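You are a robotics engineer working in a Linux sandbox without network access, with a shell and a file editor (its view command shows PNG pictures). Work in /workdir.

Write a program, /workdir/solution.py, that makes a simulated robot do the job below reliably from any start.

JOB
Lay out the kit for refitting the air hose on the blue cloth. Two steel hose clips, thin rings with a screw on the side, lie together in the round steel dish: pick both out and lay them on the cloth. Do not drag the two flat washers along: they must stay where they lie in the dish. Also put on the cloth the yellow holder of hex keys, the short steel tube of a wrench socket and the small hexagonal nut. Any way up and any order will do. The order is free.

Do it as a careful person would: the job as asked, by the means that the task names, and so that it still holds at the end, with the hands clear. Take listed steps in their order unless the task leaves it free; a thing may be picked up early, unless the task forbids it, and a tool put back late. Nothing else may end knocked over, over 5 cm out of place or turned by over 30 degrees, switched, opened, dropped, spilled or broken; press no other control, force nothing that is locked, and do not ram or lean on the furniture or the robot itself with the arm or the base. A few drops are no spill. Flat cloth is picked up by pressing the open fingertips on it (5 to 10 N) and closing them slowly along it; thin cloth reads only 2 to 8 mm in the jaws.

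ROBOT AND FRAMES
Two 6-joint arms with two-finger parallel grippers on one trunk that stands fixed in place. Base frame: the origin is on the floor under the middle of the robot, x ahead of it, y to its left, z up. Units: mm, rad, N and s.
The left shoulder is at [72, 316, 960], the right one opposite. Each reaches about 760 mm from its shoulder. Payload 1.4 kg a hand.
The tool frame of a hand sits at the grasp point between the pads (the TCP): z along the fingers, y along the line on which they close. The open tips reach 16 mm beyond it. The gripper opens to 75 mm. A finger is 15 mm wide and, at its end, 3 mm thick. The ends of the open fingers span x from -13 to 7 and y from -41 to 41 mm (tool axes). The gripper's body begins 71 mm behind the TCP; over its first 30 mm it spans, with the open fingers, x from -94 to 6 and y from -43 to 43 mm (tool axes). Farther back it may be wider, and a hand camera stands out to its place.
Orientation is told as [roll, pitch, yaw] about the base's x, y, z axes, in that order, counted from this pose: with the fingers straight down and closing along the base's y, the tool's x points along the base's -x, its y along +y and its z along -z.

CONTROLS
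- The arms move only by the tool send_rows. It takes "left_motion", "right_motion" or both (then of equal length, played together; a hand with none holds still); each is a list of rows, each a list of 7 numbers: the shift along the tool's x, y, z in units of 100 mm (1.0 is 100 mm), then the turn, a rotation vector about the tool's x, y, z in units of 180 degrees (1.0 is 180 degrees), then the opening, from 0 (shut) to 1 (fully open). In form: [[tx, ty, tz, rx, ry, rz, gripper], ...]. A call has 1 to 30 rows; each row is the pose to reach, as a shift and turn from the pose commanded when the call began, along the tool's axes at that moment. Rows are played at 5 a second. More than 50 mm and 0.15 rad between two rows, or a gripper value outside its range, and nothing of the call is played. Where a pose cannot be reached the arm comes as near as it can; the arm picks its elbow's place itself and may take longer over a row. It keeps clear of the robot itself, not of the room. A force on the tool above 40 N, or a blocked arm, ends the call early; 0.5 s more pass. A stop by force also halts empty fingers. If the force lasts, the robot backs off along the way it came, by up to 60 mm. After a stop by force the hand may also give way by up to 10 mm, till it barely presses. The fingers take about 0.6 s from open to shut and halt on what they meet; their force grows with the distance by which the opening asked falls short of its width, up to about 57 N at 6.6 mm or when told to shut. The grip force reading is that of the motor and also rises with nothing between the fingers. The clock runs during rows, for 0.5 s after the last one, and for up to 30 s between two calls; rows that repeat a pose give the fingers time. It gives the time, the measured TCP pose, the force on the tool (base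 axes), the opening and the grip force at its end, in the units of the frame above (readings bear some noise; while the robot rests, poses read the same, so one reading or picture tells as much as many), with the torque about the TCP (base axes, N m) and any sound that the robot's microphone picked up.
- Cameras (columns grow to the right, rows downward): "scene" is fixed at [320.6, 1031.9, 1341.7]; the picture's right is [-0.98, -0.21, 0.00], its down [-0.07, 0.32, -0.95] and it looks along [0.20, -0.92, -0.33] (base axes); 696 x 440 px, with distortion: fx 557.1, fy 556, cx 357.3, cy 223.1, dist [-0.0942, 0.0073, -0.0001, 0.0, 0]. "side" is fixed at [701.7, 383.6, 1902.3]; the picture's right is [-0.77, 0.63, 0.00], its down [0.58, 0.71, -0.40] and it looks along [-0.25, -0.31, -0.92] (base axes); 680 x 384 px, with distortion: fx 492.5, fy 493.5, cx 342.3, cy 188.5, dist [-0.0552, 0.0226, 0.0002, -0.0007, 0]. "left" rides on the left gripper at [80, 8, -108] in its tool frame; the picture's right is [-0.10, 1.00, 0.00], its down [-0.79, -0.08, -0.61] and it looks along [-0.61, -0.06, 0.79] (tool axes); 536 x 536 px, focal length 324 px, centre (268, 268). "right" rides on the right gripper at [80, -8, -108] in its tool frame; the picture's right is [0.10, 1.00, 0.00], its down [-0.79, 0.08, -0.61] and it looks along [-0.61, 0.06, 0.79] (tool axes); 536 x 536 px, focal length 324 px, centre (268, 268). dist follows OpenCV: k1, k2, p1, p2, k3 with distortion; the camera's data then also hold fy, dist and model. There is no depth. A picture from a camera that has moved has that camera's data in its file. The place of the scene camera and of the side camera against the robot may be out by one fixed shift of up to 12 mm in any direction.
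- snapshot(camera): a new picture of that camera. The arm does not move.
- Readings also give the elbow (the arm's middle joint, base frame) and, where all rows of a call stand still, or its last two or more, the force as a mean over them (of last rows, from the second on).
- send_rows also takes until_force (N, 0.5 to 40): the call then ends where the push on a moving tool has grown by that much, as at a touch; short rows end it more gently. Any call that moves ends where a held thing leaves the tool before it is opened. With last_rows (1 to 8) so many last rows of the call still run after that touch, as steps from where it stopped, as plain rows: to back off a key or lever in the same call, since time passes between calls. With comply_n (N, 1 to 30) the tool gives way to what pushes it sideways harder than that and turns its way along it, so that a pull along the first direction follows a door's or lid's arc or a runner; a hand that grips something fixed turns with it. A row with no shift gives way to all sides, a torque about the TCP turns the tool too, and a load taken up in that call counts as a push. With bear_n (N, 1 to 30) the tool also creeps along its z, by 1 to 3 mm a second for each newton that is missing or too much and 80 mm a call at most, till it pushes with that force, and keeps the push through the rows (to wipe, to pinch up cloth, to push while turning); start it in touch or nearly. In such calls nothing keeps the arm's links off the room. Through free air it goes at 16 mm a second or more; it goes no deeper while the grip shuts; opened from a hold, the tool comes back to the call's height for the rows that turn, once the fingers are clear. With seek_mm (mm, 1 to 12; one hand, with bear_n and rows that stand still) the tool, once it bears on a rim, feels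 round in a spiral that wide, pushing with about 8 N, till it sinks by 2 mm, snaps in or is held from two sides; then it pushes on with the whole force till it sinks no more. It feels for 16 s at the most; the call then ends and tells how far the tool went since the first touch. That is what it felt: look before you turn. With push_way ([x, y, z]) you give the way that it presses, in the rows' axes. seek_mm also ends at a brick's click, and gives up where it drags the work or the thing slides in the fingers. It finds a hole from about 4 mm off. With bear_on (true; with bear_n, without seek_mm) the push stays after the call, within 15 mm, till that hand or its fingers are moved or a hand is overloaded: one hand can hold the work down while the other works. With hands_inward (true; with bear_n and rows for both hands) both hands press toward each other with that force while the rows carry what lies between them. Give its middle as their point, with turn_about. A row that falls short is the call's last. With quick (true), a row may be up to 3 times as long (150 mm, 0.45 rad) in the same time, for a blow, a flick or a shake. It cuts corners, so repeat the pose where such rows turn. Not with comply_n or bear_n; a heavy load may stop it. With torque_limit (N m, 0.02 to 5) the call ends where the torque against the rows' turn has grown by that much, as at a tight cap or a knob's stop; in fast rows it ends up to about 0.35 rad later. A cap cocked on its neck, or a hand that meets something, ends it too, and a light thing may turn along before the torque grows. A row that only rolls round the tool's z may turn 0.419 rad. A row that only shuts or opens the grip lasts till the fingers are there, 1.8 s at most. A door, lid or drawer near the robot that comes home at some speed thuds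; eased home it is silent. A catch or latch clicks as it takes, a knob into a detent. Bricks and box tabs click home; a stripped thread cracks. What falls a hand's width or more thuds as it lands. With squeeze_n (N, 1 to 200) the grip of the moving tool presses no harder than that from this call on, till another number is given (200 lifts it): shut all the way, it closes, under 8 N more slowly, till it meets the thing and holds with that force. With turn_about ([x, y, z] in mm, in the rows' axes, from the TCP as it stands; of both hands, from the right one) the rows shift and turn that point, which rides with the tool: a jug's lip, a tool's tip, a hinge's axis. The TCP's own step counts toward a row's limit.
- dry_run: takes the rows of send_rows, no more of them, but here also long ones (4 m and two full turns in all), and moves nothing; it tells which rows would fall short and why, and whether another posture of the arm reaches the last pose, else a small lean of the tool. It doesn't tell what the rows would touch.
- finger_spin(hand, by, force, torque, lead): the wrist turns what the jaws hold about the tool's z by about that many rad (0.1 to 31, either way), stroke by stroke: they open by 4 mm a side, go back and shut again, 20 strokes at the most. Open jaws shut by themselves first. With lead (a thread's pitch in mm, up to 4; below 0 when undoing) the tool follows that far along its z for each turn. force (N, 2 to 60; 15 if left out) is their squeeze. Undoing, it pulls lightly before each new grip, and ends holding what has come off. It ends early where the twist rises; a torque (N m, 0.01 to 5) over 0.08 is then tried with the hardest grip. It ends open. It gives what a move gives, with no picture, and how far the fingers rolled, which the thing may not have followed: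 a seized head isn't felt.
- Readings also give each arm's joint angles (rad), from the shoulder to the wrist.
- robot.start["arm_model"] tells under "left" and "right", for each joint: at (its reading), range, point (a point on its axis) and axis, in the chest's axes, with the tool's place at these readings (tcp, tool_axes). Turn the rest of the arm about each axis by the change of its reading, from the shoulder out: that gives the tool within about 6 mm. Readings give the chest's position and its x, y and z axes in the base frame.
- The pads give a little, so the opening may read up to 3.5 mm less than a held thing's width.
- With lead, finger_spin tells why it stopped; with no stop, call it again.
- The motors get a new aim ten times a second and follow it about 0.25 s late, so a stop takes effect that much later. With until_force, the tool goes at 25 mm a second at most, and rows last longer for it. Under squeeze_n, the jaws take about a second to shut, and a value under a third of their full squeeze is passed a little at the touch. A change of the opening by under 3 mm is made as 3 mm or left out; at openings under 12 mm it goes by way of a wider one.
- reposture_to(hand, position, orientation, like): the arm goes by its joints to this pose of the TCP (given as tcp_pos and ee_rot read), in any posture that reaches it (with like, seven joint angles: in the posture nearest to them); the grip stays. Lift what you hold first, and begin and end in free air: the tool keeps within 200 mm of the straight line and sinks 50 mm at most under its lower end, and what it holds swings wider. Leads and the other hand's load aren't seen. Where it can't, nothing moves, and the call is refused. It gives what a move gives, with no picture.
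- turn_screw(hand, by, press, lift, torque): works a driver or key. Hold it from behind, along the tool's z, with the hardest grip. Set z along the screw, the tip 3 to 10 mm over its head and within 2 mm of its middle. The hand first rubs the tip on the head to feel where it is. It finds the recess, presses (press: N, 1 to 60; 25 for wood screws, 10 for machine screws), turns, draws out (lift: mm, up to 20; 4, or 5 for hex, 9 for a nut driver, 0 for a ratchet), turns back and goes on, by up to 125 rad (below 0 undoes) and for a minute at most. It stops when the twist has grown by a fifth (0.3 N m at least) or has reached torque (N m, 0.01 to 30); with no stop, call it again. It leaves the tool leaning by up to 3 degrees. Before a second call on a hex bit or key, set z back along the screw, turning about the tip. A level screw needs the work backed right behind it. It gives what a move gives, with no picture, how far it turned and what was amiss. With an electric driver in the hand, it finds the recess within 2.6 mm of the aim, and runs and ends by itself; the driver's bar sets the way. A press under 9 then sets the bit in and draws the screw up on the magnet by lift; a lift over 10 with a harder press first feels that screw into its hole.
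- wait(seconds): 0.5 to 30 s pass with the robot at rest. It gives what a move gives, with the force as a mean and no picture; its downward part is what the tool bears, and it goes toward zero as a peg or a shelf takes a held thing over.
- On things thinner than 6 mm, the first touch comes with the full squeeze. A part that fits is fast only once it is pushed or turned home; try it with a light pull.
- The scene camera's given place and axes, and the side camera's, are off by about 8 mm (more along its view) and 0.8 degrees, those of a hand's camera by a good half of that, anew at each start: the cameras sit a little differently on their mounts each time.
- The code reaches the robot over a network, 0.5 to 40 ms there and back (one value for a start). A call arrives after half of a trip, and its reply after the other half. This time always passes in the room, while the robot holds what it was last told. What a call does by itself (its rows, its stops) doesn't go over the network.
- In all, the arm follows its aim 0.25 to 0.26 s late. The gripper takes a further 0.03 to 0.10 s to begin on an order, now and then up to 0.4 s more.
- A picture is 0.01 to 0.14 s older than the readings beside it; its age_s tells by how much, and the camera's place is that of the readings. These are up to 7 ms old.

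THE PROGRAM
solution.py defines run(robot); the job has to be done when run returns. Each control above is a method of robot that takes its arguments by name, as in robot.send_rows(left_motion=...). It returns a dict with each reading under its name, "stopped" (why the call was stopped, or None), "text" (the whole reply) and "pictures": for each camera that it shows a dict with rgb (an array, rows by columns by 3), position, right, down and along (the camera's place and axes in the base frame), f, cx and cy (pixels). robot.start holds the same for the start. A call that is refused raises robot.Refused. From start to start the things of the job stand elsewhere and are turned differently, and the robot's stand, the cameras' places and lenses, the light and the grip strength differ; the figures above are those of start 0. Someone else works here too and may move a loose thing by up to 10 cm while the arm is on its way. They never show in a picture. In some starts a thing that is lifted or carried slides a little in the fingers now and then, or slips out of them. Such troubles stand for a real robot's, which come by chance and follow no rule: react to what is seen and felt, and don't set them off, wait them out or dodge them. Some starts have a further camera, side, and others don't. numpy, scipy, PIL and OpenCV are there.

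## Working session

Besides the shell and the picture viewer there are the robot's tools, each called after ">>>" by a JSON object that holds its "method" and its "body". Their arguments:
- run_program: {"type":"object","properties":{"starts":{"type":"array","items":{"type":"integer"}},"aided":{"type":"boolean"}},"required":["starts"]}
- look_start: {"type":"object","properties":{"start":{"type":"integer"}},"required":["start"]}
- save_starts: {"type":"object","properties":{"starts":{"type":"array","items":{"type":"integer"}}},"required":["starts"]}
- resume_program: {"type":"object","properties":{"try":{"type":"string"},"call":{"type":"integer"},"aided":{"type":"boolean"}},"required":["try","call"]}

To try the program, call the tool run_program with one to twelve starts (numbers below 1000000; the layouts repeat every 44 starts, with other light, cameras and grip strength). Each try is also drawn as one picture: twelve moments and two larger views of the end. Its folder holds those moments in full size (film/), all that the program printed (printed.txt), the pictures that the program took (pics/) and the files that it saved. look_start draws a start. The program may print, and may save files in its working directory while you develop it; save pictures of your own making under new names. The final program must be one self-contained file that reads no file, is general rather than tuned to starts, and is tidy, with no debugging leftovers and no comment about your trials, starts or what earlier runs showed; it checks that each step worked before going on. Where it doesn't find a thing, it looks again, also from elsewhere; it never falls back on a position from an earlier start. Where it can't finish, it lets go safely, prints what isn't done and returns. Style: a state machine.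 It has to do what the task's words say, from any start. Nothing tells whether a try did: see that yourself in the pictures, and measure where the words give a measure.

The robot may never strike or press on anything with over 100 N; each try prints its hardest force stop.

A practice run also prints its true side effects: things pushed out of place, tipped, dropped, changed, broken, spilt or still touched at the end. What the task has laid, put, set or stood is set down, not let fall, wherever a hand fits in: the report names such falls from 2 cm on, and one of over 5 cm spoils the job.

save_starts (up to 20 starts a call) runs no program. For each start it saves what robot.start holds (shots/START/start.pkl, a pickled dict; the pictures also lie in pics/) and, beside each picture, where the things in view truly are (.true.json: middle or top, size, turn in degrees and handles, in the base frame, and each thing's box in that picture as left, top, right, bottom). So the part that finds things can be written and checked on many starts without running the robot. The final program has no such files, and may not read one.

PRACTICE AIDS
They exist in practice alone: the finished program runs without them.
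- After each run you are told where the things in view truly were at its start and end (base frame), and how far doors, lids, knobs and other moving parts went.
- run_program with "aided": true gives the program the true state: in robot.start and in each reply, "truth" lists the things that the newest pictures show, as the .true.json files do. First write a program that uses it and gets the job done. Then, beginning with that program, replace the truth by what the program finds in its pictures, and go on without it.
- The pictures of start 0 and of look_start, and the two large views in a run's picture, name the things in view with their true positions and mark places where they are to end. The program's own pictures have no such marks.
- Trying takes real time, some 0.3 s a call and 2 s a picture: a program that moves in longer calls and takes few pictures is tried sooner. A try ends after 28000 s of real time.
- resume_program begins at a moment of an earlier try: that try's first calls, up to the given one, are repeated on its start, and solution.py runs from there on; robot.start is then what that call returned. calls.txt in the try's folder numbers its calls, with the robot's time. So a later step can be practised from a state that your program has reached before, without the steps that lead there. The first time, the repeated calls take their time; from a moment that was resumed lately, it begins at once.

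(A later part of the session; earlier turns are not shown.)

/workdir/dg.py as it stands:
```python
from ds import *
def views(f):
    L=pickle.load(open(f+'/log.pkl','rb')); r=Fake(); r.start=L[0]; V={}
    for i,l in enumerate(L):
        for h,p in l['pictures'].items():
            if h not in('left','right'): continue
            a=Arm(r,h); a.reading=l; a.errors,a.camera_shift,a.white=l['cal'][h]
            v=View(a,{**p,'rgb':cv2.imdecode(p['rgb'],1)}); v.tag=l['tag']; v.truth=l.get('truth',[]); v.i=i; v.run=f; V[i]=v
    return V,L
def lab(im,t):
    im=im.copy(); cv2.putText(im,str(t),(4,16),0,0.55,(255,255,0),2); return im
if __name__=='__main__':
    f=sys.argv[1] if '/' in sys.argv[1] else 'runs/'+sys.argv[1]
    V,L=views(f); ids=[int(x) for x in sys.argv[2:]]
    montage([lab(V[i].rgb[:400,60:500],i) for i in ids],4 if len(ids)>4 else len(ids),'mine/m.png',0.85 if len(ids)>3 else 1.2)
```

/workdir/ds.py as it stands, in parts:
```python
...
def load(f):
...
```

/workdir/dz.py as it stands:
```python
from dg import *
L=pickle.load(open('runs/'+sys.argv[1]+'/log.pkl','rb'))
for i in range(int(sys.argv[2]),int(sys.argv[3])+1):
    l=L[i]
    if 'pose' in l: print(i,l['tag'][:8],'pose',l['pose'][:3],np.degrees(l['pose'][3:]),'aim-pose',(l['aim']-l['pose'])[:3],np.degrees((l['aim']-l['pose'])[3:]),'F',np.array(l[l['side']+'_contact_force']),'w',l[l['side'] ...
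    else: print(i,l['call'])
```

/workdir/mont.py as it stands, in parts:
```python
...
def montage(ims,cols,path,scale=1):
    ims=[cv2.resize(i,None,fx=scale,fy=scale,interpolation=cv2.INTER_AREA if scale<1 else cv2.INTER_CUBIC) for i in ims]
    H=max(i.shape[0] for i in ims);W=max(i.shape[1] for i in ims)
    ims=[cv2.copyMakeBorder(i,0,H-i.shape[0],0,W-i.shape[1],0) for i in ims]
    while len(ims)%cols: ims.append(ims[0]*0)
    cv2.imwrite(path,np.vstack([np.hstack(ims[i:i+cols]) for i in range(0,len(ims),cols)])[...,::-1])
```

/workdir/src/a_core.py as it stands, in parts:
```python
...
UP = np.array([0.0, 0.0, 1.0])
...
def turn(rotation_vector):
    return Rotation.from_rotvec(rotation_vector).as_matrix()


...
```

>>> {"method": "run_program", "body": {"starts": [25,24,11,12,17,26,39,7], "aided": true}}

```text
start 25: the program ran to its end; ended at 480 s after 396 calls; force stops 0; side effects: none; picture: runs/013_start25/film.png
truly, at the start (base frame, mm): hose clip middle [550.0, 80.0, 900.0], turned -90.0 degrees; shop cloth middle [600.0, -100.0, 881.0], its own corners [[491.0, -12.0, 881.0], [513.0, -209.0, 881.0], [710.0, -189.0, 883.0], [689.0, 10.0, 881.0]], 100% lying open; hose clip middle [550.0, 122.0, 900.0], turned -90.0 degrees; nut middle [475.0, 221.0, 884.0], turned 21.0 degrees; socket middle [408.0, 32.0, 894.0], turned -34.0 degrees; hex key set middle [491.0, -309.0, 894.0], turned -154.0 degrees; washer middle [590.0, 100.0, 895.0], turned -90.0 degrees; washer middle [510.0, 90.0, 895.0], turned -90.0 degrees; steel parts dish middle [550.0, 100.0, 901.0], turned -90.0 degrees; data key middle [681.0, 400.0, 907.0], slid to -0.0 (shut 0.0, open 2.0); cross-head screwdriver middle [642.0, -468.0, 893.0],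 turned -82.0 degrees; erase key middle [711.0, 383.0, 907.0], slid to -0.0 (shut 0.0, open 2.0); fault code reader middle [723.0, 400.0, 891.0], turned -90.0 degrees; lid middle [530.0, -420.0, 537.0], turned -80.0 degrees; read key middle [711.0, 417.0, 907.0], slid to -0.0 (shut 0.0, open 2.0)
truly, at the end (base frame, mm): hose clip middle [606.0, -65.0, 887.0], turned -138.0 degrees; shop cloth middle [602.0, -100.0, 881.0], its own corners [[492.0, -14.0, 881.0], [515.0, -209.0, 881.0], [713.0, -187.0, 883.0], [689.0, 11.0, 881.0]], 100% lying open; hose clip middle [536.0, -49.0, 887.0], turned -90.0 degrees; nut middle [565.0, -103.0, 885.0], turned -9.0 degrees; socket middle [536.0, -97.0, 895.0], turned -10.0 degrees; hex key set middle [587.0, -149.0, 895.0], turned -165.0 degrees; washer middle [590.0, 100.0, 895.0], turned -90.0 degrees; washer middle [509.0, 90.0, 895.0], turned -90.0 degrees; cross-head screwdriver middle [642.0, -468.0, 893.0], turned -82.0 degrees
truly, parts that move: data key slides from 0 (shut) to 2 (open) mm: -0 at the start, -0 to -0 on the way, -0 at the end; erase key slides from 0 (shut) to 2 (open) mm: -0 at the start, -0 to -0 on the way, -0 at the end; read key slides from 0 (shut) to 2 (open) mm: -0 at the start, -0 to -0 on the way, -0 at the end

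start 24: the program ran to its end; ended at 413 s after 349 calls; force stops 0; side effects: none; picture: runs/013_start24/film.png
truly, at the start (base frame, mm): hose clip middle [550.0, -20.0, 900.0], turned -90.0 degrees; shop cloth middle [600.0, -200.0, 881.0], its own corners [[491.0, -112.0, 881.0], [513.0, -309.0, 881.0], [710.0, -289.0, 883.0], [689.0, -90.0, 881.0]], 100% lying open; hose clip middle [550.0, 22.0, 900.0], turned -90.0 degrees; nut middle [516.0, 110.0, 884.0], turned -137.0 degrees; socket middle [392.0, -66.0, 894.0], turned 21.0 degrees; hex key set middle [574.0, -435.0, 894.0], turned -79.0 degrees; washer middle [590.0, 0.0, 895.0], turned -90.0 degrees; washer middle [510.0, -10.0, 895.0], turned -90.0 degrees; steel parts dish middle [550.0, 0.0, 901.0], turned -90.0 degrees; data key middle [681.0, 300.0, 907.0], slid to -0.0 (shut 0.0, open 2.0); erase key middle [711.0, 283.0, 907.0], slid to -0.0 (shut 0.0, open 2.0); read key middle [711.0, 317.0, 907.0], slid to -0.0 (shut 0.0, open 2.0); fault code reader middle [723.0, 300.0, 891.0], turned -90.0 degrees
truly, at the end (base frame, mm): hose clip middle [628.0, -180.0, 887.0], turned -78.0 degrees; shop cloth middle [601.0, -200.0, 881.0], its own corners [[495.0, -111.0, 881.0], [512.0, -308.0, 881.0], [710.0, -289.0, 883.0], [691.0, -92.0, 881.0]], 100% lying open; hose clip middle [564.0, -152.0, 887.0], turned -79.0 degrees; nut middle [608.0, -130.0, 885.0], turned -102.0 degrees; socket middle [529.0, -199.0, 895.0], turned -9.0 degrees; hex key set middle [585.0, -251.0, 895.0], turned 5.0 degrees; washer middle [590.0, 0.0, 895.0], turned -90.0 degrees; washer middle [510.0, -10.0, 895.0], turned -90.0 degrees; cross-head screwdriver middle [642.0, -568.0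, 893.0], turned -82.0 degrees
truly, parts that move: data key slides from 0 (shut) to 2 (open) mm: -0 at the start, -0 to -0 on the way, -0 at the end; erase key slides from 0 (shut) to 2 (open) mm: -0 at the start, -0 to -0 on the way, -0 at the end; read key slides from 0 (shut) to 2 (open) mm: -0 at the start, -0 to -0 on the way, -0 at the end

start 11: the program ran to its end; ended at 349 s after 276 calls; force stops 0; side effects: none; picture: runs/013_start11/film.png
truly, at the start (base frame, mm): hose clip middle [550.0, 280.0, 900.0], turned -90.0 degrees; shop cloth middle [600.0, 100.0, 881.0], its own corners [[491.0, 188.0, 881.0], [513.0, -9.0, 881.0], [710.0, 11.0, 883.0], [689.0, 210.0, 881.0]], 100% lying open; hose clip middle [550.0, 322.0, 900.0], turned -90.0 degrees; nut middle [385.0, 192.0, 884.0], turned 129.0 degrees; socket middle [395.0, 26.0, 894.0], turned 165.0 degrees; hex key set middle [623.0, -106.0, 894.0], turned 132.0 degrees; washer middle [590.0, 300.0, 895.0], turned -90.0 degrees; washer middle [510.0, 290.0, 895.0], turned -90.0 degrees; cross-head screwdriver middle [642.0, -268.0, 893.0], turned -82.0 degrees; steel parts dish middle [550.0, 300.0, 901.0], turned -90.0 degrees; lid middle [530.0, -220.0, 537.0], turned -80.0 degrees; data key middle [681.0, 600.0, 907.0], slid to -0.0 (shut 0.0, open 2.0); torch middle [720.0, -280.0, 902.0], turned -78.0 degrees; erase key middle [711.0, 583.0, 907.0], slid to -0.0 (shut 0.0, open 2.0); read key middle [711.0, 617.0, 907.0], slid to -0.0 (shut 0.0, open 2.0)
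truly, at the end (base frame, mm): hose clip middle [554.0, 77.0, 887.0], turned -109.0 degrees; shop cloth middle [604.0, 99.0, 881.0], its own corners [[496.0, 188.0, 881.0], [515.0, -10.0, 881.0], [713.0, 9.0, 883.0], [694.0, 208.0, 881.0]], 100% lying open; hose clip middle [557.0, 145.0, 887.0], turned -104.0 degrees; nut middle [534.0, 20.0, 885.0], turned 90.0 degrees; socket middle [605.0, 143.0, 895.0], turned -170.0 degrees; hex key set middle [716.0, -67.0, 894.0], turned 132.0 degrees; washer middle [590.0, 300.0, 895.0], turned -90.0 degrees; washer middle [509.0, 290.0, 895.0], turned -90.0 degrees; steel parts dish middle [550.0, 300.0, 901.0], turned -90.0 degrees
truly, parts that move: data key slides from 0 (shut) to 2 (open) mm: -0 at the start, -0 to -0 on the way, -0 at the end; erase key slides from 0 (shut) to 2 (open) mm: -0 at the start, -0 to -0 on the way, -0 at the end; read key slides from 0 (shut) to 2 (open) mm: -0 at the start, -0 to -0 on the way, -0 at the end
Not done: a holder of hex keys is not on the cloth.

start 12: the program ran to its end; ended at 334 s after 298 calls; force stops 0; side effects: none; picture: runs/013_start12/film.png
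truly, at the start (base frame, mm): hose clip middle [550.0, 280.0, 900.0], turned -90.0 degrees; shop cloth middle [600.0, 100.0, 881.0], its own corners [[491.0, 188.0, 881.0], [513.0, -9.0, 881.0], [710.0, 11.0, 883.0], [689.0, 210.0, 881.0]], 100% lying open; hose clip middle [550.0, 322.0, 900.0], turned -90.0 degrees; nut middle [413.0, 186.0, 884.0], turned 89.0 degrees; socket middle [449.0, 54.0, 894.0], turned -86.0 degrees; hex key set middle [663.0, -70.0, 894.0], turned -103.0 degrees; washer middle [590.0, 300.0, 895.0], turned -90.0 degrees; washer middle [510.0, 290.0, 895.0], turned -90.0 degrees; cross-head screwdriver middle [642.0, -268.0, 893.0], turned -82.0 degrees; steel parts dish middle [550.0, 300.0, 901.0], turned -90.0 degrees; lid middle [530.0, -220.0, 537.0], turned -80.0 degrees; torch middle [720.0, -280.0, 902.0], turned -78.0 degrees; erase key middle [711.0, 583.0, 907.0], slid to -0.0 (shut 0.0, open 2.0)
truly, at the end (base frame, mm): hose clip middle [620.0, 151.0, 887.0], turned -85.0 degrees; shop cloth middle [600.0, 100.0, 881.0], its own corners [[492.0, 189.0, 881.0], [512.0, -9.0, 881.0], [710.0, 11.0, 883.0], [689.0, 209.0, 881.0]], 100% lying open; hose clip middle [553.0, 147.0, 887.0], turned -102.0 degrees; nut middle [570.0, 108.0, 885.0], turned 69.0 degrees; socket middle [523.0, 90.0, 895.0], turned -82.0 degrees; hex key set middle [584.0, 69.0, 895.0], turned -150.0 degrees; washer middle [590.0, 300.0, 895.0], turned -90.0 degrees; washer middle [505.0, 291.0, 895.0], turned -91.0 degrees; steel parts dish middle [550.0, 300.0, 901.0], turned -90.0 degrees; cross-head screwdriver middle [642.0, -268.0, 893.0], turned -82.0 degrees
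truly, parts that move: erase key slides from 0 (shut) to 2 (open) mm: -0 at the start, -0 to -0 on the way, -0 at the end; data key slides from 0 (shut) to 2 (open) mm: -0 at the start, -0 to -0 on the way, -0 at the end; read key slides from 0 (shut) to 2 (open) mm: -0 at the start, -0 to -0 on the way, -0 at the end

start 17: the program ran to its end; ended at 340 s after 284 calls; force stops 0; side effects: none; picture: runs/013_start17/film.png
truly, at the start (base frame, mm): hose clip middle [550.0, 30.0, 900.0], turned -90.0 degrees; shop cloth middle [600.0, -150.0, 881.0], its own corners [[491.0, -62.0, 881.0], [513.0, -259.0, 881.0], [710.0, -239.0, 883.0], [689.0, -40.0, 881.0]], 100% lying open; hose clip middle [550.0, 72.0, 900.0], turned -90.0 degrees; nut middle [395.0, 60.0, 884.0], turned -80.0 degrees; socket middle [466.0, -228.0, 894.0], turned 39.0 degrees; hex key set middle [642.0, -339.0, 894.0], turned -55.0 degrees; washer middle [590.0, 50.0, 895.0], turned -90.0 degrees; washer middle [510.0, 40.0, 895.0], turned -90.0 degrees; steel parts dish middle [550.0, 50.0, 901.0], turned -90.0 degrees
truly, at the end (base frame, mm): hose clip middle [625.0, -126.0, 887.0], turned -91.0 degrees; shop cloth middle [600.0, -150.0, 881.0], its own corners [[491.0, -62.0, 881.0], [512.0, -259.0, 881.0], [710.0, -239.0, 883.0], [689.0, -40.0, 881.0]], 100% lying open; hose clip middle [562.0, -101.0, 887.0], turned -92.0 degrees; nut middle [516.0, -81.0, 885.0], turned -138.0 degrees; socket middle [530.0, -148.0, 895.0], turned 61.0 degrees; hex key set middle [587.0, -204.0, 895.0], turned 12.0 degrees; washer middle [590.0, 50.0, 895.0], turned -90.0 degrees; washer middle [508.0, 40.0, 895.0], turned -91.0 degrees; cross-head screwdriver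 middle [642.0, -518.0, 893.0], turned -82.0 degrees
truly, parts that move: data key slides from 0 (shut) to 2 (open) mm: -0 at the start, -0 to -0 on the way, -0 at the end; erase key slides from 0 (shut) to 2 (open) mm: -0 at the start, -0 to -0 on the way, -0 at the end; read key slides from 0 (shut) to 2 (open) mm: -0 at the start, -0 to -0 on the way, -0 at the end

start 26: the program ran to its end; ended at 311 s after 276 calls; force stops 0; side effects: none; picture: runs/013_start26/film.png
truly, at the start (base frame, mm): hose clip middle [550.0, 280.0, 900.0], turned -90.0 degrees; shop cloth middle [600.0, 100.0, 881.0], its own corners [[491.0, 188.0, 881.0], [513.0, -9.0, 881.0], [710.0, 11.0, 883.0], [689.0, 210.0, 881.0]], 100% lying open; hose clip middle [550.0, 322.0, 900.0], turned -90.0 degrees; nut middle [412.0, 267.0, 884.0], turned -60.0 degrees; socket middle [341.0, 108.0, 894.0], turned 22.0 degrees; hex key set middle [429.0, -163.0, 894.0], turned 66.0 degrees; washer middle [590.0, 300.0, 895.0], turned -90.0 degrees; washer middle [510.0, 290.0, 895.0], turned -90.0 degrees; cross-head screwdriver middle [642.0, -268.0, 893.0], turned -82.0 degrees; steel parts dish middle [550.0, 300.0, 901.0], turned -90.0 degrees; torch middle [720.0, -280.0, 902.0], turned -78.0 degrees; data key middle [681.0, 600.0, 907.0], slid to -0.0 (shut 0.0, open 2.0)
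truly, at the end (base frame, mm): hose clip middle [608.0, 161.0, 887.0], turned -92.0 degrees; shop cloth middle [601.0, 100.0, 881.0], its own corners [[495.0, 189.0, 881.0], [512.0, -9.0, 881.0], [710.0, 11.0, 883.0], [690.0, 209.0, 881.0]], 100% lying open; hose clip middle [543.0, 38.0, 887.0], turned -134.0 degrees; nut middle [557.0, 164.0, 885.0], turned -75.0 degrees; socket middle [526.0, 161.0, 895.0], turned 28.0 degrees; hex key set middle [576.0, 82.0, 895.0], turned 138.0 degrees; washer middle [590.0, 300.0, 895.0], turned -90.0 degrees; washer middle [505.0, 291.0, 895.0], turned -92.0 degrees; steel parts dish middle [550.0, 300.0, 901.0], turned -90.0 degrees; cross-head screwdriver middle [642.0, -268.0, 893.0], turned -82.0 degrees; data key middle [681.0, 600.0, 907.0], slid to -0.0 (shut 0.0, open 2.0)
truly, parts that move: data key slides from 0 (shut) to 2 (open) mm: -0 at the start, -0 to -0 on the way, -0 at the end; erase key slides from 0 (shut) to 2 (open) mm: -0 at the start, -0 to -0 on the way, -0 at the end; read key slides from 0 (shut) to 2 (open) mm: -0 at the start, -0 to -0 on the way, -0 at the end

start 39: the program ran to its end; ended at 412 s after 368 calls; force stops 0; side effects: none; picture: runs/013_start39/film.png
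truly, at the start (base frame, mm): hose clip middle [600.0, 230.0, 900.0], turned -90.0 degrees; shop cloth middle [650.0, 50.0, 881.0], its own corners [[541.0, 138.0, 881.0], [563.0, -59.0, 881.0], [760.0, -39.0, 883.0], [739.0, 160.0, 881.0]], 100% lying open; hose clip middle [600.0, 272.0, 900.0], turned -90.0 degrees; nut middle [416.0, 217.0, 884.0], turned 98.0 degrees; socket middle [465.0, 160.0, 894.0], turned 147.0 degrees; hex key set middle [702.0, -183.0, 894.0], turned 4.0 degrees; washer middle [640.0, 250.0, 895.0], turned -90.0 degrees; washer middle [560.0, 240.0, 895.0], turned -90.0 degrees; steel parts dish middle [600.0, 250.0, 901.0], turned -90.0 degrees; cross-head screwdriver middle [692.0, -318.0, 893.0], turned -82.0 degrees; lid middle [580.0, -270.0, 537.0], turned -80.0 degrees
truly, at the end (base frame, mm): hose clip middle [638.0, 66.0, 887.0], turned -56.0 degrees; shop cloth middle [650.0, 50.0, 881.0], its own corners [[543.0, 139.0, 881.0], [562.0, -59.0, 881.0], [760.0, -39.0, 883.0], [740.0, 159.0, 881.0]], 100% lying open; hose clip middle [591.0, 103.0, 887.0], turned -94.0 degrees; nut middle [658.0, 122.0, 885.0], turned 165.0 degrees; socket middle [577.0, 43.0, 895.0], turned 159.0 degrees; hex key set middle [630.0, 0.0, 895.0], turned 25.0 degrees; washer middle [643.0, 249.0, 895.0], turned -90.0 degrees; washer middle [558.0, 240.0, 895.0], turned -89.0 degrees; steel parts dish middle [600.0, 250.0, 901.0], turned -90.0 degrees
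truly, parts that move: data key slides from 0 (shut) to 2 (open) mm: -0 at the start, -0 to -0 on the way, -0 at the end; erase key slides from 0 (shut) to 2 (open) mm: -0 at the start, -0 to -0 on the way, -0 at the end; read key slides from 0 (shut) to 2 (open) mm: -0 at the start, -0 to -0 on the way, -0 at the end

start 7: the program ran to its end; ended at 461 s after 393 calls; force stops 0; side effects: none; picture: runs/013_start7/film.png
truly, at the start (base frame, mm): hose clip middle [550.0, 180.0, 900.0], turned -90.0 degrees; shop cloth middle [600.0, 0.0, 881.0], its own corners [[491.0, 88.0, 881.0], [513.0, -109.0, 881.0], [710.0, -89.0, 883.0], [689.0, 110.0, 881.0]], 100% lying open; hose clip middle [550.0, 222.0, 900.0], turned -90.0 degrees; nut middle [337.0, 236.0, 884.0], turned 105.0 degrees; socket middle [358.0, 151.0, 894.0], turned 61.0 degrees; hex key set middle [530.0, -147.0, 894.0], turned 164.0 degrees; washer middle [590.0, 200.0, 895.0], turned -90.0 degrees; washer middle [510.0, 190.0, 895.0], turned -90.0 degrees; steel parts dish middle [550.0, 200.0, 901.0], turned -90.0 degrees; cross-head screwdriver middle [642.0, -368.0, 893.0], turned -82.0 degrees; lid middle [530.0, -320.0, 537.0], turned -80.0 degrees; torch middle [720.0, -380.0, 902.0], turned -78.0 degrees
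truly, at the end (base frame, mm): hose clip middle [611.0, 46.0, 887.0], turned -7.0 degrees; shop cloth middle [600.0, 0.0, 881.0], its own corners [[491.0, 87.0, 881.0], [512.0, -108.0, 881.0], [710.0, -88.0, 883.0], [688.0, 110.0, 881.0]], 100% lying open; hose clip middle [549.0, 44.0, 887.0], turned -108.0 degrees; nut middle [514.0, 70.0, 885.0], turned 78.0 degrees; socket middle [528.0, -10.0, 895.0], turned 26.0 degrees; hex key set middle [569.0, -46.0, 895.0], turned -140.0 degrees; washer middle [590.0, 200.0, 895.0], turned -90.0 degrees; washer middle [510.0, 190.0, 895.0], turned -90.0 degrees; steel parts dish middle [550.0, 200.0, 901.0], turned -90.0 degrees; cross-head screwdriver middle [642.0, -368.0, 893.0], turned -82.0 degrees; data key middle [681.0, 500.0, 907.0], slid to -0.0 (shut 0.0, open 2.0)
truly, parts that move: data key slides from 0 (shut) to 2 (open) mm: -0 at the start, -0 to -0 on the way, -0 at the end; erase key slides from 0 (shut) to 2 (open) mm: -0 at the start, -0 to -0 on the way, -0 at the end; read key slides from 0 (shut) to 2 (open) mm: -0 at the start, -0 to -0 on the way, -0 at the end
```

```bash
cd /workdir; python3 tr.py '013_*'
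```

```text
013_start11 FIND_CLOTH[4] c(607,107) FIND_DISH[38] 
  Holder/r[53] p16.1 tra-Ho.00[57] RETREAT[57] rec-Ho.00[61] 
  Holder/r[65] p25.3 d f6 w0.0 c(606,106) 
  Clip/l[95] p3.8 d f-2 w2.8 f-0 c(607,106) 
  Clip/l[137] p3.5 d f-2 w3.4 f0 c(609,109) 
  Socket/l[181] p4.0 d f-0 w18.4 f-0 c(612,106) 
  Nut/l[229] p5.7 d f-3 w15.2 f2 c(612,108) 
  fin[273] t=341.5
013_start12 FIND_CLOTH[4] c(601,104) FIND_DISH[38] 
  Holder/r[53] p14.3 d f7 d f0 w35.8 f2 c(600,104) 
  Clip/l[109] p4.1 d f-2 w2.6 f-1 c(601,103) 
  Clip/l[155] p5.8 d f-2 w3.6 f-0 c(601,103) 
  Socket/l[201] p2.6 d f-0 w16.1 f-0 c(602,106) 
  Nut/l[249] p8.4 d f-1 w15.1 f-0 c(601,104) 
  fin[295] t=328.7
013_start17 FIND_CLOTH[4] c(601,-152) FIND_DISH[38] rec-Cl.34[48] 
  Holder/r[59] p4.8 d f2 w36.2 f5 c(600,-152) 
  Clip/r[96] p12.1 d f-0 w3.5 f-2 c(600,-154) 
  Clip/r[144] p9.5 d f-1 w3.5 f0 c(602,-155) 
  Socket/r[189] p2.0 d f-1 w18.2 f-0 c(602,-155) 
  Nut/r[234] p6.1 d f-3 w15.2 f1 c(601,-153) 
  fin[280] t=328.0
013_start24 FIND_CLOTH[4] c(594,-208) FIND_DISH[38] 
  Holder/r[53] p2.6 d f4 w35.8 f-3 c(587,-208) 
  Clip/r[93] p7.9 d f0 w3.1 f1 c(596,-210) 
  Clip/r[136] p5.9 d f-1 w3.3 f-0 c(597,-210) 
  Socket/r[182] p3.4 d f-2 w18.0 f-0 c(597,-210) 
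  Nut/l[230] p11.2 d f0 w15.1 f-5 c(596,-207) 
  Nut/r[279] p6.0 d f-4 d f0 w15.2 f0 c(597,-210) 
  fin[345] t=400.4
013_start25 FIND_CLOTH[4] c(603,-103) FIND_DISH[38] 
  Holder/r[53] p2.8 d f-0 w35.5 f-0 c(605,-102) 
  Clip/l[98] p12.2 d f-1 w3.2 f1 c(605,-102) 
  Clip/l[144] p12.4 d f-2 w3.4 f-3 c(605,-102) 
  Clip/r[192] p5.8 d f-2 w0.6 f-1 c(606,-104) 
  Socket/r[241] p3.9 d f-0 w16.2 f-1 c(604,-101) 
  Nut/l[291] p10.9 d f-4 w15.0 f-3 c(604,-101) 
  Nut/r[343] p10.4 d f-3 w15.2 f1 c(607,-103) 
  fin[392] t=467.8
013_start26 FIND_CLOTH[4] c(594,100) FIND_DISH[38] 
  Holder/l[52] p7.6 d f3 w36.1 f2 c(595,101) 
  Clip/l[88] p5.7 d f-2 w2.8 f1 c(595,100) 
  Clip/l[133] p7.2 d f-2 w3.4 f4 c(596,102) 
  Socket/l[178] p1.4 d f3 w16.2 f2 c(595,100) 
  Nut/l[220] p5.2 d f-1 w15.1 f1 c(588,101) rec-Nu.35[267] rec-Nu.22[271] 
  fin[273] t=306.5
013_start39 FIND_CLOTH[4] c(652,48) FIND_DISH[38] 
  Holder/r[53] p11.7 d f1 w35.5 f3 c(653,48) 
  Clip/l[96] p7.4 d f-1 w3.1 f-1 c(653,47) 
  Clip/l[140] p10.0 d f2 d f-2 w2.3 f3 c(653,49) 
  Socket/l[200] p5.5 d f0 w17.2 f-1 c(654,49) 
  Nut/l[244] p10.7 d f4 w15.2 f-1 c(654,49) 
  Nut/l[292] p12.6 d f-4 d f-0 w14.8 f-1 c(655,48) rec-Nu.32[361] 
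  fin[365] t=406.2
013_start7 FIND_CLOTH[4] c(608,-1) FIND_DISH[38] 
  Holder/r[53] p5.1 d f2 w35.6 f2 c(608,-1) rec-Ho.42[94] rec-Ho.38[98] rec-Ho.40[104] 
  Clip/l[133] p7.0 d f-1 w3.1 f-2 c(608,-1) 
  Clip/l[182] p12.1 d f-1 w2.8 f-4 c(609,2) 
  Clip/l[229] p8.1 d f-0 w0.8 f0 c(608,-1) 
  Socket/r[276] p5.4 tra-So.03[282] RETREAT[282] rec-So.01[287] 
  Socket/r[292] p5.2 d f-0 w17.3 f-1 c(609,-2) 
  Nut/l[345] p8.6 d f2 w15.1 f-2 c(608,-1) 
  fin[390] t=456.0
```

```bash
cd /workdir; sed -n '/\[57\] == retreat/,/\[95\] == prepare/p' runs/013_start11/trace.txt | cut -c1-150; python3 dz.py 013_start11 68 88 | cut -c1-140; python3 dg.py 013_start11 67 69 71 93
```

```text
[57] == retreat Holder right t=101.8
[59] == choose Holder right t=104.9
[59] == search Holder right t=104.9
[61]    recognise False Holder s0.00 [634.  -98.8 866. ] y0
[61] == choose Holder right t=108.0
[61] == search Holder right t=108.0
[63]    sightings Holder s0.57 [704.1 -77.1 880. ] y132
[63] == search Holder right t=109.6
[65]    recognise True Holder s0.69 [707.1 -77.3 880. ] y131
[65] == choose Holder right t=111.5
[65] == prepare Holder right t=111.5
[67]    recognise True Holder s0.72 [707.6 -76.9 880. ] y-49
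[67]    plan 25.3  grip [-6.6  7.5 -0. ] [-27.9  50.   32. ] spot [582.   63.3 882.   34.8  50.    0. ]
[67] == approach Holder right t=114.0
[69]    track True Holder s0.85 [710.3 -76.1 877.7] y130 miss [ 43.7  20.4 -74.7]
[69] == hover Holder right t=118.0
[71]    track True Holder s0.83 [711.1 -78.  878.6] y131 miss [  1.9  -2.7 -57.9]
[71] == descend Holder right t=120.0
[84]    feel True at [1.8 0.9 6.2]
[84]    after touch miss [-14.8  -2.2   0. ]
[84] == grip Holder right t=129.9
[85]    width 0.0 pose [712.8 -69.6 908.5 -26.9  53.1  34.4] stopped None
[85] == let_go Holder right t=131.7
[88] == check_cloth Holder right t=136.7
[91]    cloth [606.3 106.3   0.1] [-149, -106, -119, -110]
[91] == choose Holder left t=144.9
[91] == search Holder left t=144.9
[94]    recognise True Holder s0.64 [727.1 -57.  880. ] y135
[94] == choose Holder right t=153.1
[95] == prepare Clip left t=159.5
68 approach pose [656.5 -66.5 966.5] [-27.7  49.9  31.5] aim-pose [-0.6 -0.2  2.6] [-0.2  0.1  0.4] F [5.2 2.4 2. ] w 62.0 
69 snapshot
70 hover pose [705.1 -67.7 950.6] [-27.4  51.3  33. ] aim-pose [ -0.4  -1.4 -13.9] [-0.5 -1.3 -1. ] F [-0.3  0.5  2.1] w 62.0 
71 snapshot
72 descend pose [704.5 -69.9 943. ] [-27.6  51.   32.6] aim-pose [  0.5  -1.  -12.3] [-0.3 -1.  -0.6] F [7.8 3.3 2.6] w 62.0 
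73 descend pose [705.3 -70.4 935.7] [-27.7  50.8  32.5] aim-pose [  0.2  -1.2 -10.9] [-0.2 -0.8 -0.5] F [-1.8 -0.6  1.7] w 62.0 
74 descend pose [705.3 -70.1 929.4] [-27.6  50.9  32.6] aim-pose [  0.4  -1.8 -10.6] [-0.4 -0.9 -0.7] F [-2.1  0.5  1.2] w 62.0 
75 descend pose [705.6 -72.5 920.8] [-27.7  50.7  32.3] aim-pose [ 0.2  0.  -8. ] [-0.2 -0.8 -0.4] F [-5.2 -2.2  0.6] w 62.0 
76 descend pose [705.9 -71.9 914.4] [-27.8  50.5  32.1] aim-pose [-0.2  0.4 -7.6] [-0.1 -0.5 -0.1] F [-9.2 -5.6 -0.8] w 62.0 
77 descend pose [706.4 -70.5 911.7] [-27.6  50.7  32.4] aim-pose [ -1.   -0.5 -10.8] [-0.3 -0.8 -0.4] F [-1.6 -1.   1.3] w 62.0 
78 descend pose [706.8 -71.3 906.1] [-27.7  50.8  32.4] aim-pose [ -1.8   0.  -11.2] [-0.3 -0.8 -0.5] F [ 0.2 -0.3  2.1] w 62.0 
79 descend pose [705.5 -71.5 899.1] [-27.7  50.5  32.2] aim-pose [-1.3  0.4 -8.6] [-0.2 -0.6 -0.3] F [-2.9 -0.8  0.4] w 62.0 
80 descend pose [705.6 -71.  899. ] [-27.7  50.7  32.4] aim-pose [ -1.4   0.2 -11. ] [-0.3 -0.8 -0.5] F [2.2 0.4 1.7] w 62.0 
81 descend pose [705.9 -70.8 899. ] [-27.6  51.   32.5] aim-pose [ -1.8   0.1 -13.5] [-0.4 -1.1 -0.7] F [7.1 3.1 3.6] w 62.0 
82 descend pose [706.4 -70.5 898.4] [-27.5  51.1  32.6] aim-pose [ -2.3  -0.2 -15.4] [-0.5 -1.2 -0.7] F [-2.5 -0.4  2.8] w 62.0 
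83 descend pose [707.  -69.8 899.3] [-27.3  51.5  32.9] aim-pose [ -2.8  -0.9 -18.8] [-0.7 -1.5 -1.1] F [6.9 2.9 4.3] w 62.0 
84 descend pose [707.3 -70.1 898.9] [-27.4  51.4  32.9] aim-pose [ -3.1  -0.7 -12. ] [-0.6 -1.5 -1. ] F [-3.  -0.8  1.4] w 62.0 
85 grip pose [712.8 -69.6 908.5] [-26.9  53.1  34.4] aim-pose [ -8.6  -1.1 -21.5] [-1.1 -3.2 -2.5] F [ 0.1 -0.1  2.6] w 0.0 
86 let_go pose [707.4 -70.9 899.2] [-27.7  51.5  33. ] aim-pose [ -3.3   0.2 -12.3] [-0.3 -1.6 -1.2] F [-1.2 -1.4  0.6] w 62.4 
87 let_go pose [704.4 -72.8 923.2] [-28.9  49.3  30.9] aim-pose [-0.2  2.1 12.1] [0.9 0.6 0.9] F [ 8.9  2.9 -0.3] w 62.4 
88 let_go pose [654.5 -64.8 960. ] [-28.1  49.4  31.4] aim-pose [-0.5 -2.3  8.1] [0.  0.5 0.4] F [-7.4 -4.1 -4.7] w 62.4 Traceback (most recent call last):
  File "/workdir/dg.py", line 15, in <module>
    montage([lab(V[i].rgb[:400,60:500],i) for i in ids],4 if len(ids)>4 else len(ids),'mine/m.png',0.85 if len(ids)>3 else 1.2)
                 ~^^^
KeyError: 93
```

View /workdir/mine/m.png

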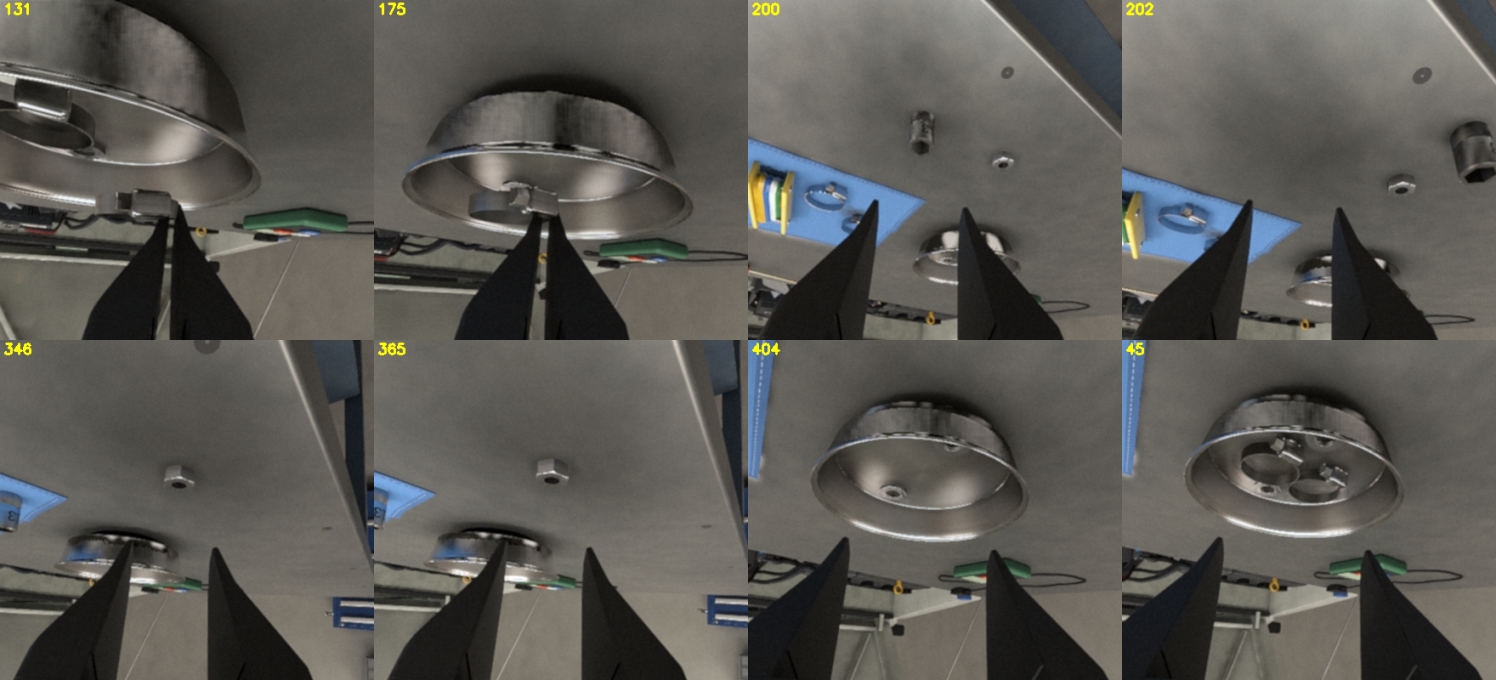

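```bash
cd /workdir; python3 dg.py 013_start11 67 69 71 94; python3 - <<'E'
import pickle
L=pickle.load(open('runs/013_start11/log.pkl','rb'))
for i,l in enumerate(L[:100]):
    t=[t for t in l.get('truth',[]) if t['name']=='hex key set']
    if t and i>50 and l['call']=='snapshot': print(i,t[0]['centre'],t[0]['yaw'],t[0]['tilt'],t[0]['size'])
E
```

```text
52 [623.0, -106.0, 894.0] 132.0 0 [105.0, 36.0, 28.0]
55 [623.0, -106.0, 894.0] 132.0 0 [105.0, 36.0, 28.0]
57 [694.0, -83.0, 894.0] 129.0 0 [105.0, 36.0, 28.0]
61 [694.0, -83.0, 894.0] 129.0 0 [105.0, 36.0, 28.0]
63 [694.0, -83.0, 894.0] 129.0 0 [105.0, 36.0, 28.0]
65 [694.0, -83.0, 894.0] 129.0 0 [105.0, 36.0, 28.0]
67 [694.0, -83.0, 894.0] 129.0 0 [105.0, 36.0, 28.0]
69 [694.0, -83.0, 894.0] 129.0 0 [105.0, 36.0, 28.0]
71 [694.0, -83.0, 894.0] 129.0 0 [105.0, 36.0, 28.0]
91 [716.0, -67.0, 894.0] 132.0 0 [105.0, 36.0, 28.0]
94 [716.0, -67.0, 894.0] 132.0 0 [105.0, 36.0, 28.0]
97 [716.0, -67.0, 894.0] 132.0 0 [105.0, 36.0, 28.0]
99 [716.0, -67.0, 894.0] 132.0 0 [105.0, 36.0, 28.0]
```

View /workdir/mine/m.png

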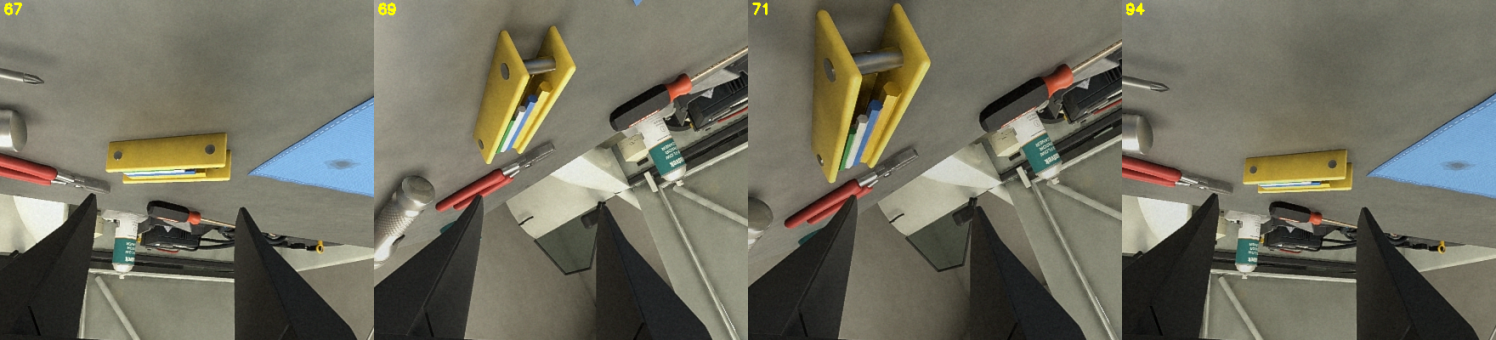

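```bash
cd /workdir; cat > t40.py <<'E'
from dg import *
for f in sorted(glob.glob('runs/'+sys.argv[1])):
    L=pickle.load(open(f+'/log.pkl','rb')); prev=None
    for i,l in enumerate(L):
        if l['tag']=='let_go' and L[i-1]['tag']=='set_down' and 'pose' in l:
            j=i-1
            while L[j]['tag']=='set_down' and L[j]['aim'][2]>L[j-1]['aim'][2]: j-=1
            p0=L[j]['pose']; R=turn(UP*p0[3])
            print(f[14:],l['target'][0][:2],l['side'][0],'%2.0f'%np.degrees(p0[4]),' '.join('(%.0f,%.1f)'%(((L[k]['pose']-p0)[:3]@R)[0],(L[k]['pose']-p0)[2]) for k in range(j+1,i+2)))
        if l['tag']=='lift' and l['target'][0]=='Clip':
            p0=L[i-1]['pose']; R=turn(UP*p0[3]); print('    lift',(l['pose']-p0)[:3]@R,'lag before',(L[i-1]['aim']-p0)[:3]@R,'after',(l['aim']-l['pose'])[:3]@R)
E
python3 t40.py '013_start[12][267]'
```

```text
12 Ho r 44 (-0,-0.1) (4,2.6) (11,44.9)
    lift [-1.4  0.3 29.2] lag before [-0.4  0.6 -8. ] after [ 0.9  0.3 -1.2]
12 Cl l 23 (0,-0.0) (-0,-0.1) (-0,0.7) (-1,0.3) (-1,0.6) (-3,2.6) (-2,6.0) (-2,43.9)
    lift [-8.7 -0.4 17. ] lag before [-6.8  0.2 -8.5] after [ 2.   0.6 11. ]
12 Cl l 36 (0,0.1) (-0,0.2) (-1,0.5) (-2,2.2) (-2,2.4) (-1,41.7)
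12 So l 24 (-0,0.0) (-0,0.1) (-1,0.5) (-3,0.9) (-4,0.8) (-4,3.0) (-4,3.5) (-4,34.4)
12 Nu l 32 (-0,0.0) (-2,0.2) (-2,0.7) (-4,2.0) (-3,2.3) (-2,35.6)
17 Ho r 27 (-0,-0.1) (0,0.1) (5,38.2)
    lift [-1.2 -0.7 29.1] lag before [ 0.6 -2.2  4.4] after [ 1.9 -1.5 -1.1]
17 Cl r 45 (-0,0.2) (-0,0.3) (-0,0.4) (-1,0.5) (-2,0.5) (-4,1.1) (-4,1.1) (-4,1.0) (-6,1.4) (-5,3.3) (-5,28.7)
    lift [-5.5 -2.2 20. ] lag before [-3.1 -2.8 -2.3] after [ 2.4 -0.6  8.1]
17 Cl r 42 (-0,0.1) (-0,0.1) (-1,0.4) (-2,1.1) (-2,1.1) (-1,33.3)
17 So r 24 (-0,0.0) (-1,0.5) (-3,0.5) (-5,1.1) (-5,2.4) (-4,37.6)
17 Nu r 26 (-0,0.4) (-0,0.4) (-0,0.5) (-2,0.8) (-3,3.5) (-3,3.5) (-3,36.0)
26 Ho l 32 (-0,0.0) (0,0.4) (1,40.6)
    lift [-5.9 -0.6 21.1] lag before [-3.7 -0.6 -8.6] after [2.2 0.  6.9]
26 Cl l 33 (-0,0.1) (-0,0.3) (-2,0.5) (-6,1.9) (-4,7.7) (-5,49.3)
    lift [-4.5  0.1 21.3] lag before [-2.6 -0.4 -8.6] after [ 1.9 -0.5  6.7]
26 Cl l 29 (-0,-0.2) (-0,0.5) (-0,2.8) (-0,2.9) (2,43.5)
26 So l 20 (0,0.4) (0,0.4) (-0,0.5) (-3,0.7) (-5,1.8) (-4,3.1) (-3,37.7)
26 Nu l 20 (-0,0.1) (-1,0.9) (-2,0.9) (-3,3.8) (-2,7.6) (-0,47.5)
```

```bash
cd /workdir; sed -n '/\[40\] == search Holder/,/\[59\] == prepare/p' runs/013_start17/trace.txt | grep -v "== \|Washer" | cut -c1-170; echo; sed -n '/\[9[0-3]\] == check_cloth/,/\[133\] == prepare/p' runs/013_start7/trace.txt | grep -v "== "| cut -c1-170; echo; sed -n '/\[26[0-3]\] == check_cloth/,$p' runs/013_start26/trace.txt | grep -v "== \|Washer"| cut -c1-150; python3 - <<'E'
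from dg import *
ims=[]
for f,i in (('17',48),('7',94),('7',98),('7',104),('26',267),('26',271),('26',265),('39',361)):
    V,L=views('runs/013_start'+f); ims.append(lab(V[i].rgb[:400,60:500],f'{f} {i}'))
montage(ims,4,'mine/m.png',0.85)
E
```

```text
[40]    sightings Holder s0.71 [ 644.4 -344.   880. ] y126
[43]    recognise True Holder s0.84 [ 643.5 -341.6  880. ] y125
[46]    dish True Dish s0.66 [550.   50.  879.4] y0
[46]    recognise True Clip s0.60 [553.9  72.1 893.4] y180
[48]    dish True Dish s0.68 [549.7  50.2 879.7] y0
[48]    recognise False Clip s0.34 [507.7  33.8 893.7] y0
[48]    sightings Clip s0.55 [555.8  31.8 893.7] y0; Clip s0.23 [ 475.7 -235.6  882. ] y0; Clip s0.25 [641.8 538.2 880. ] y0; Clip s0.28 [502.3   8.7 893.7] y0
[50]    dish True Dish s0.66 [550.2  50.2 879.4] y0
[50]    sightings Clip s0.39 [553.8  30.6 893.4] y0
[52]    dish True Dish s0.67 [550.2  50.2 879.4] y0
[52]    recognise True Clip s0.40 [553.7  30.4 893.4] y180
[52]    sightings Socket s0.69 [ 465.8 -231.9  880. ] y0; Socket s0.18 [395.3  58.3 880. ] y0; Socket s0.15 [ 607.6 -145.2  882. ] y0; Socket s0.16 [ 536.4 -209.3  882. ]
[55]    recognise True Socket s0.57 [ 466.6 -227.8  880. ] y0
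[55]    sightings Nut s0.47 [398.3  60.6 880. ] y35; Nut s0.30 [337.6 286.5 880. ] y10; Nut s0.28 [ 551.  -209.1  882. ] y15; Nut s0.31 [ 461.8 -215.3  880. ] y40
[58]    recognise True Nut s0.63 [396.   59.5 880. ] y45

[92]    cloth [608.3  -1.1   0.1] [-150, -108, -138, -174]
[94]    recognise False Holder s0.42 [579.  -49.3 882. ] y217
[96]    sightings Holder s0.30 [580.6 -48.6 882. ] y36
[98]    recognise False Holder s0.38 [579.5 -49.8 882. ] y37
[102]    sightings Holder s0.47 [577.6 -46.8 882. ] y36
[104]    recognise False Holder s0.40 [578.7 -47.3 882. ] y37
[130]    sightings Holder s0.63 [581.  -45.7 882. ] y38
[132]    recognise True Holder s0.50 [578.1 -46.3 882. ] y399

[265]    recognise True Holder s0.42 [564.   84.1 882. ] y139
[265]    recognise True Clip s0.57 [594.1 162.8 882. ] y180
[265]    recognise True Clip s0.60 [530.7  40.7 882. ] y140
[265]    recognise True Socket s0.36 [512.4 163.5 882. ] y0
[265]    cloth [587.7 100.8   0.1] [29, 18, 8, 20]
[267]    recognise False Nut s0.35 [533.4 155.6 882. ] y32
[269]    sightings Nut s0.41 [630.7  72.3 882. ] y15; Nut s0.42 [551.  165.4 882. ] y30
[271]    recognise False Nut s0.22 [627.6  70.  882. ] y20
[273]    recognise True Nut s0.49 [551.5 166.4 882. ] y27
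[275]    dish True Dish s0.50 [544.2 304.  877.3] y0
[276] cpu 30.532637045
```

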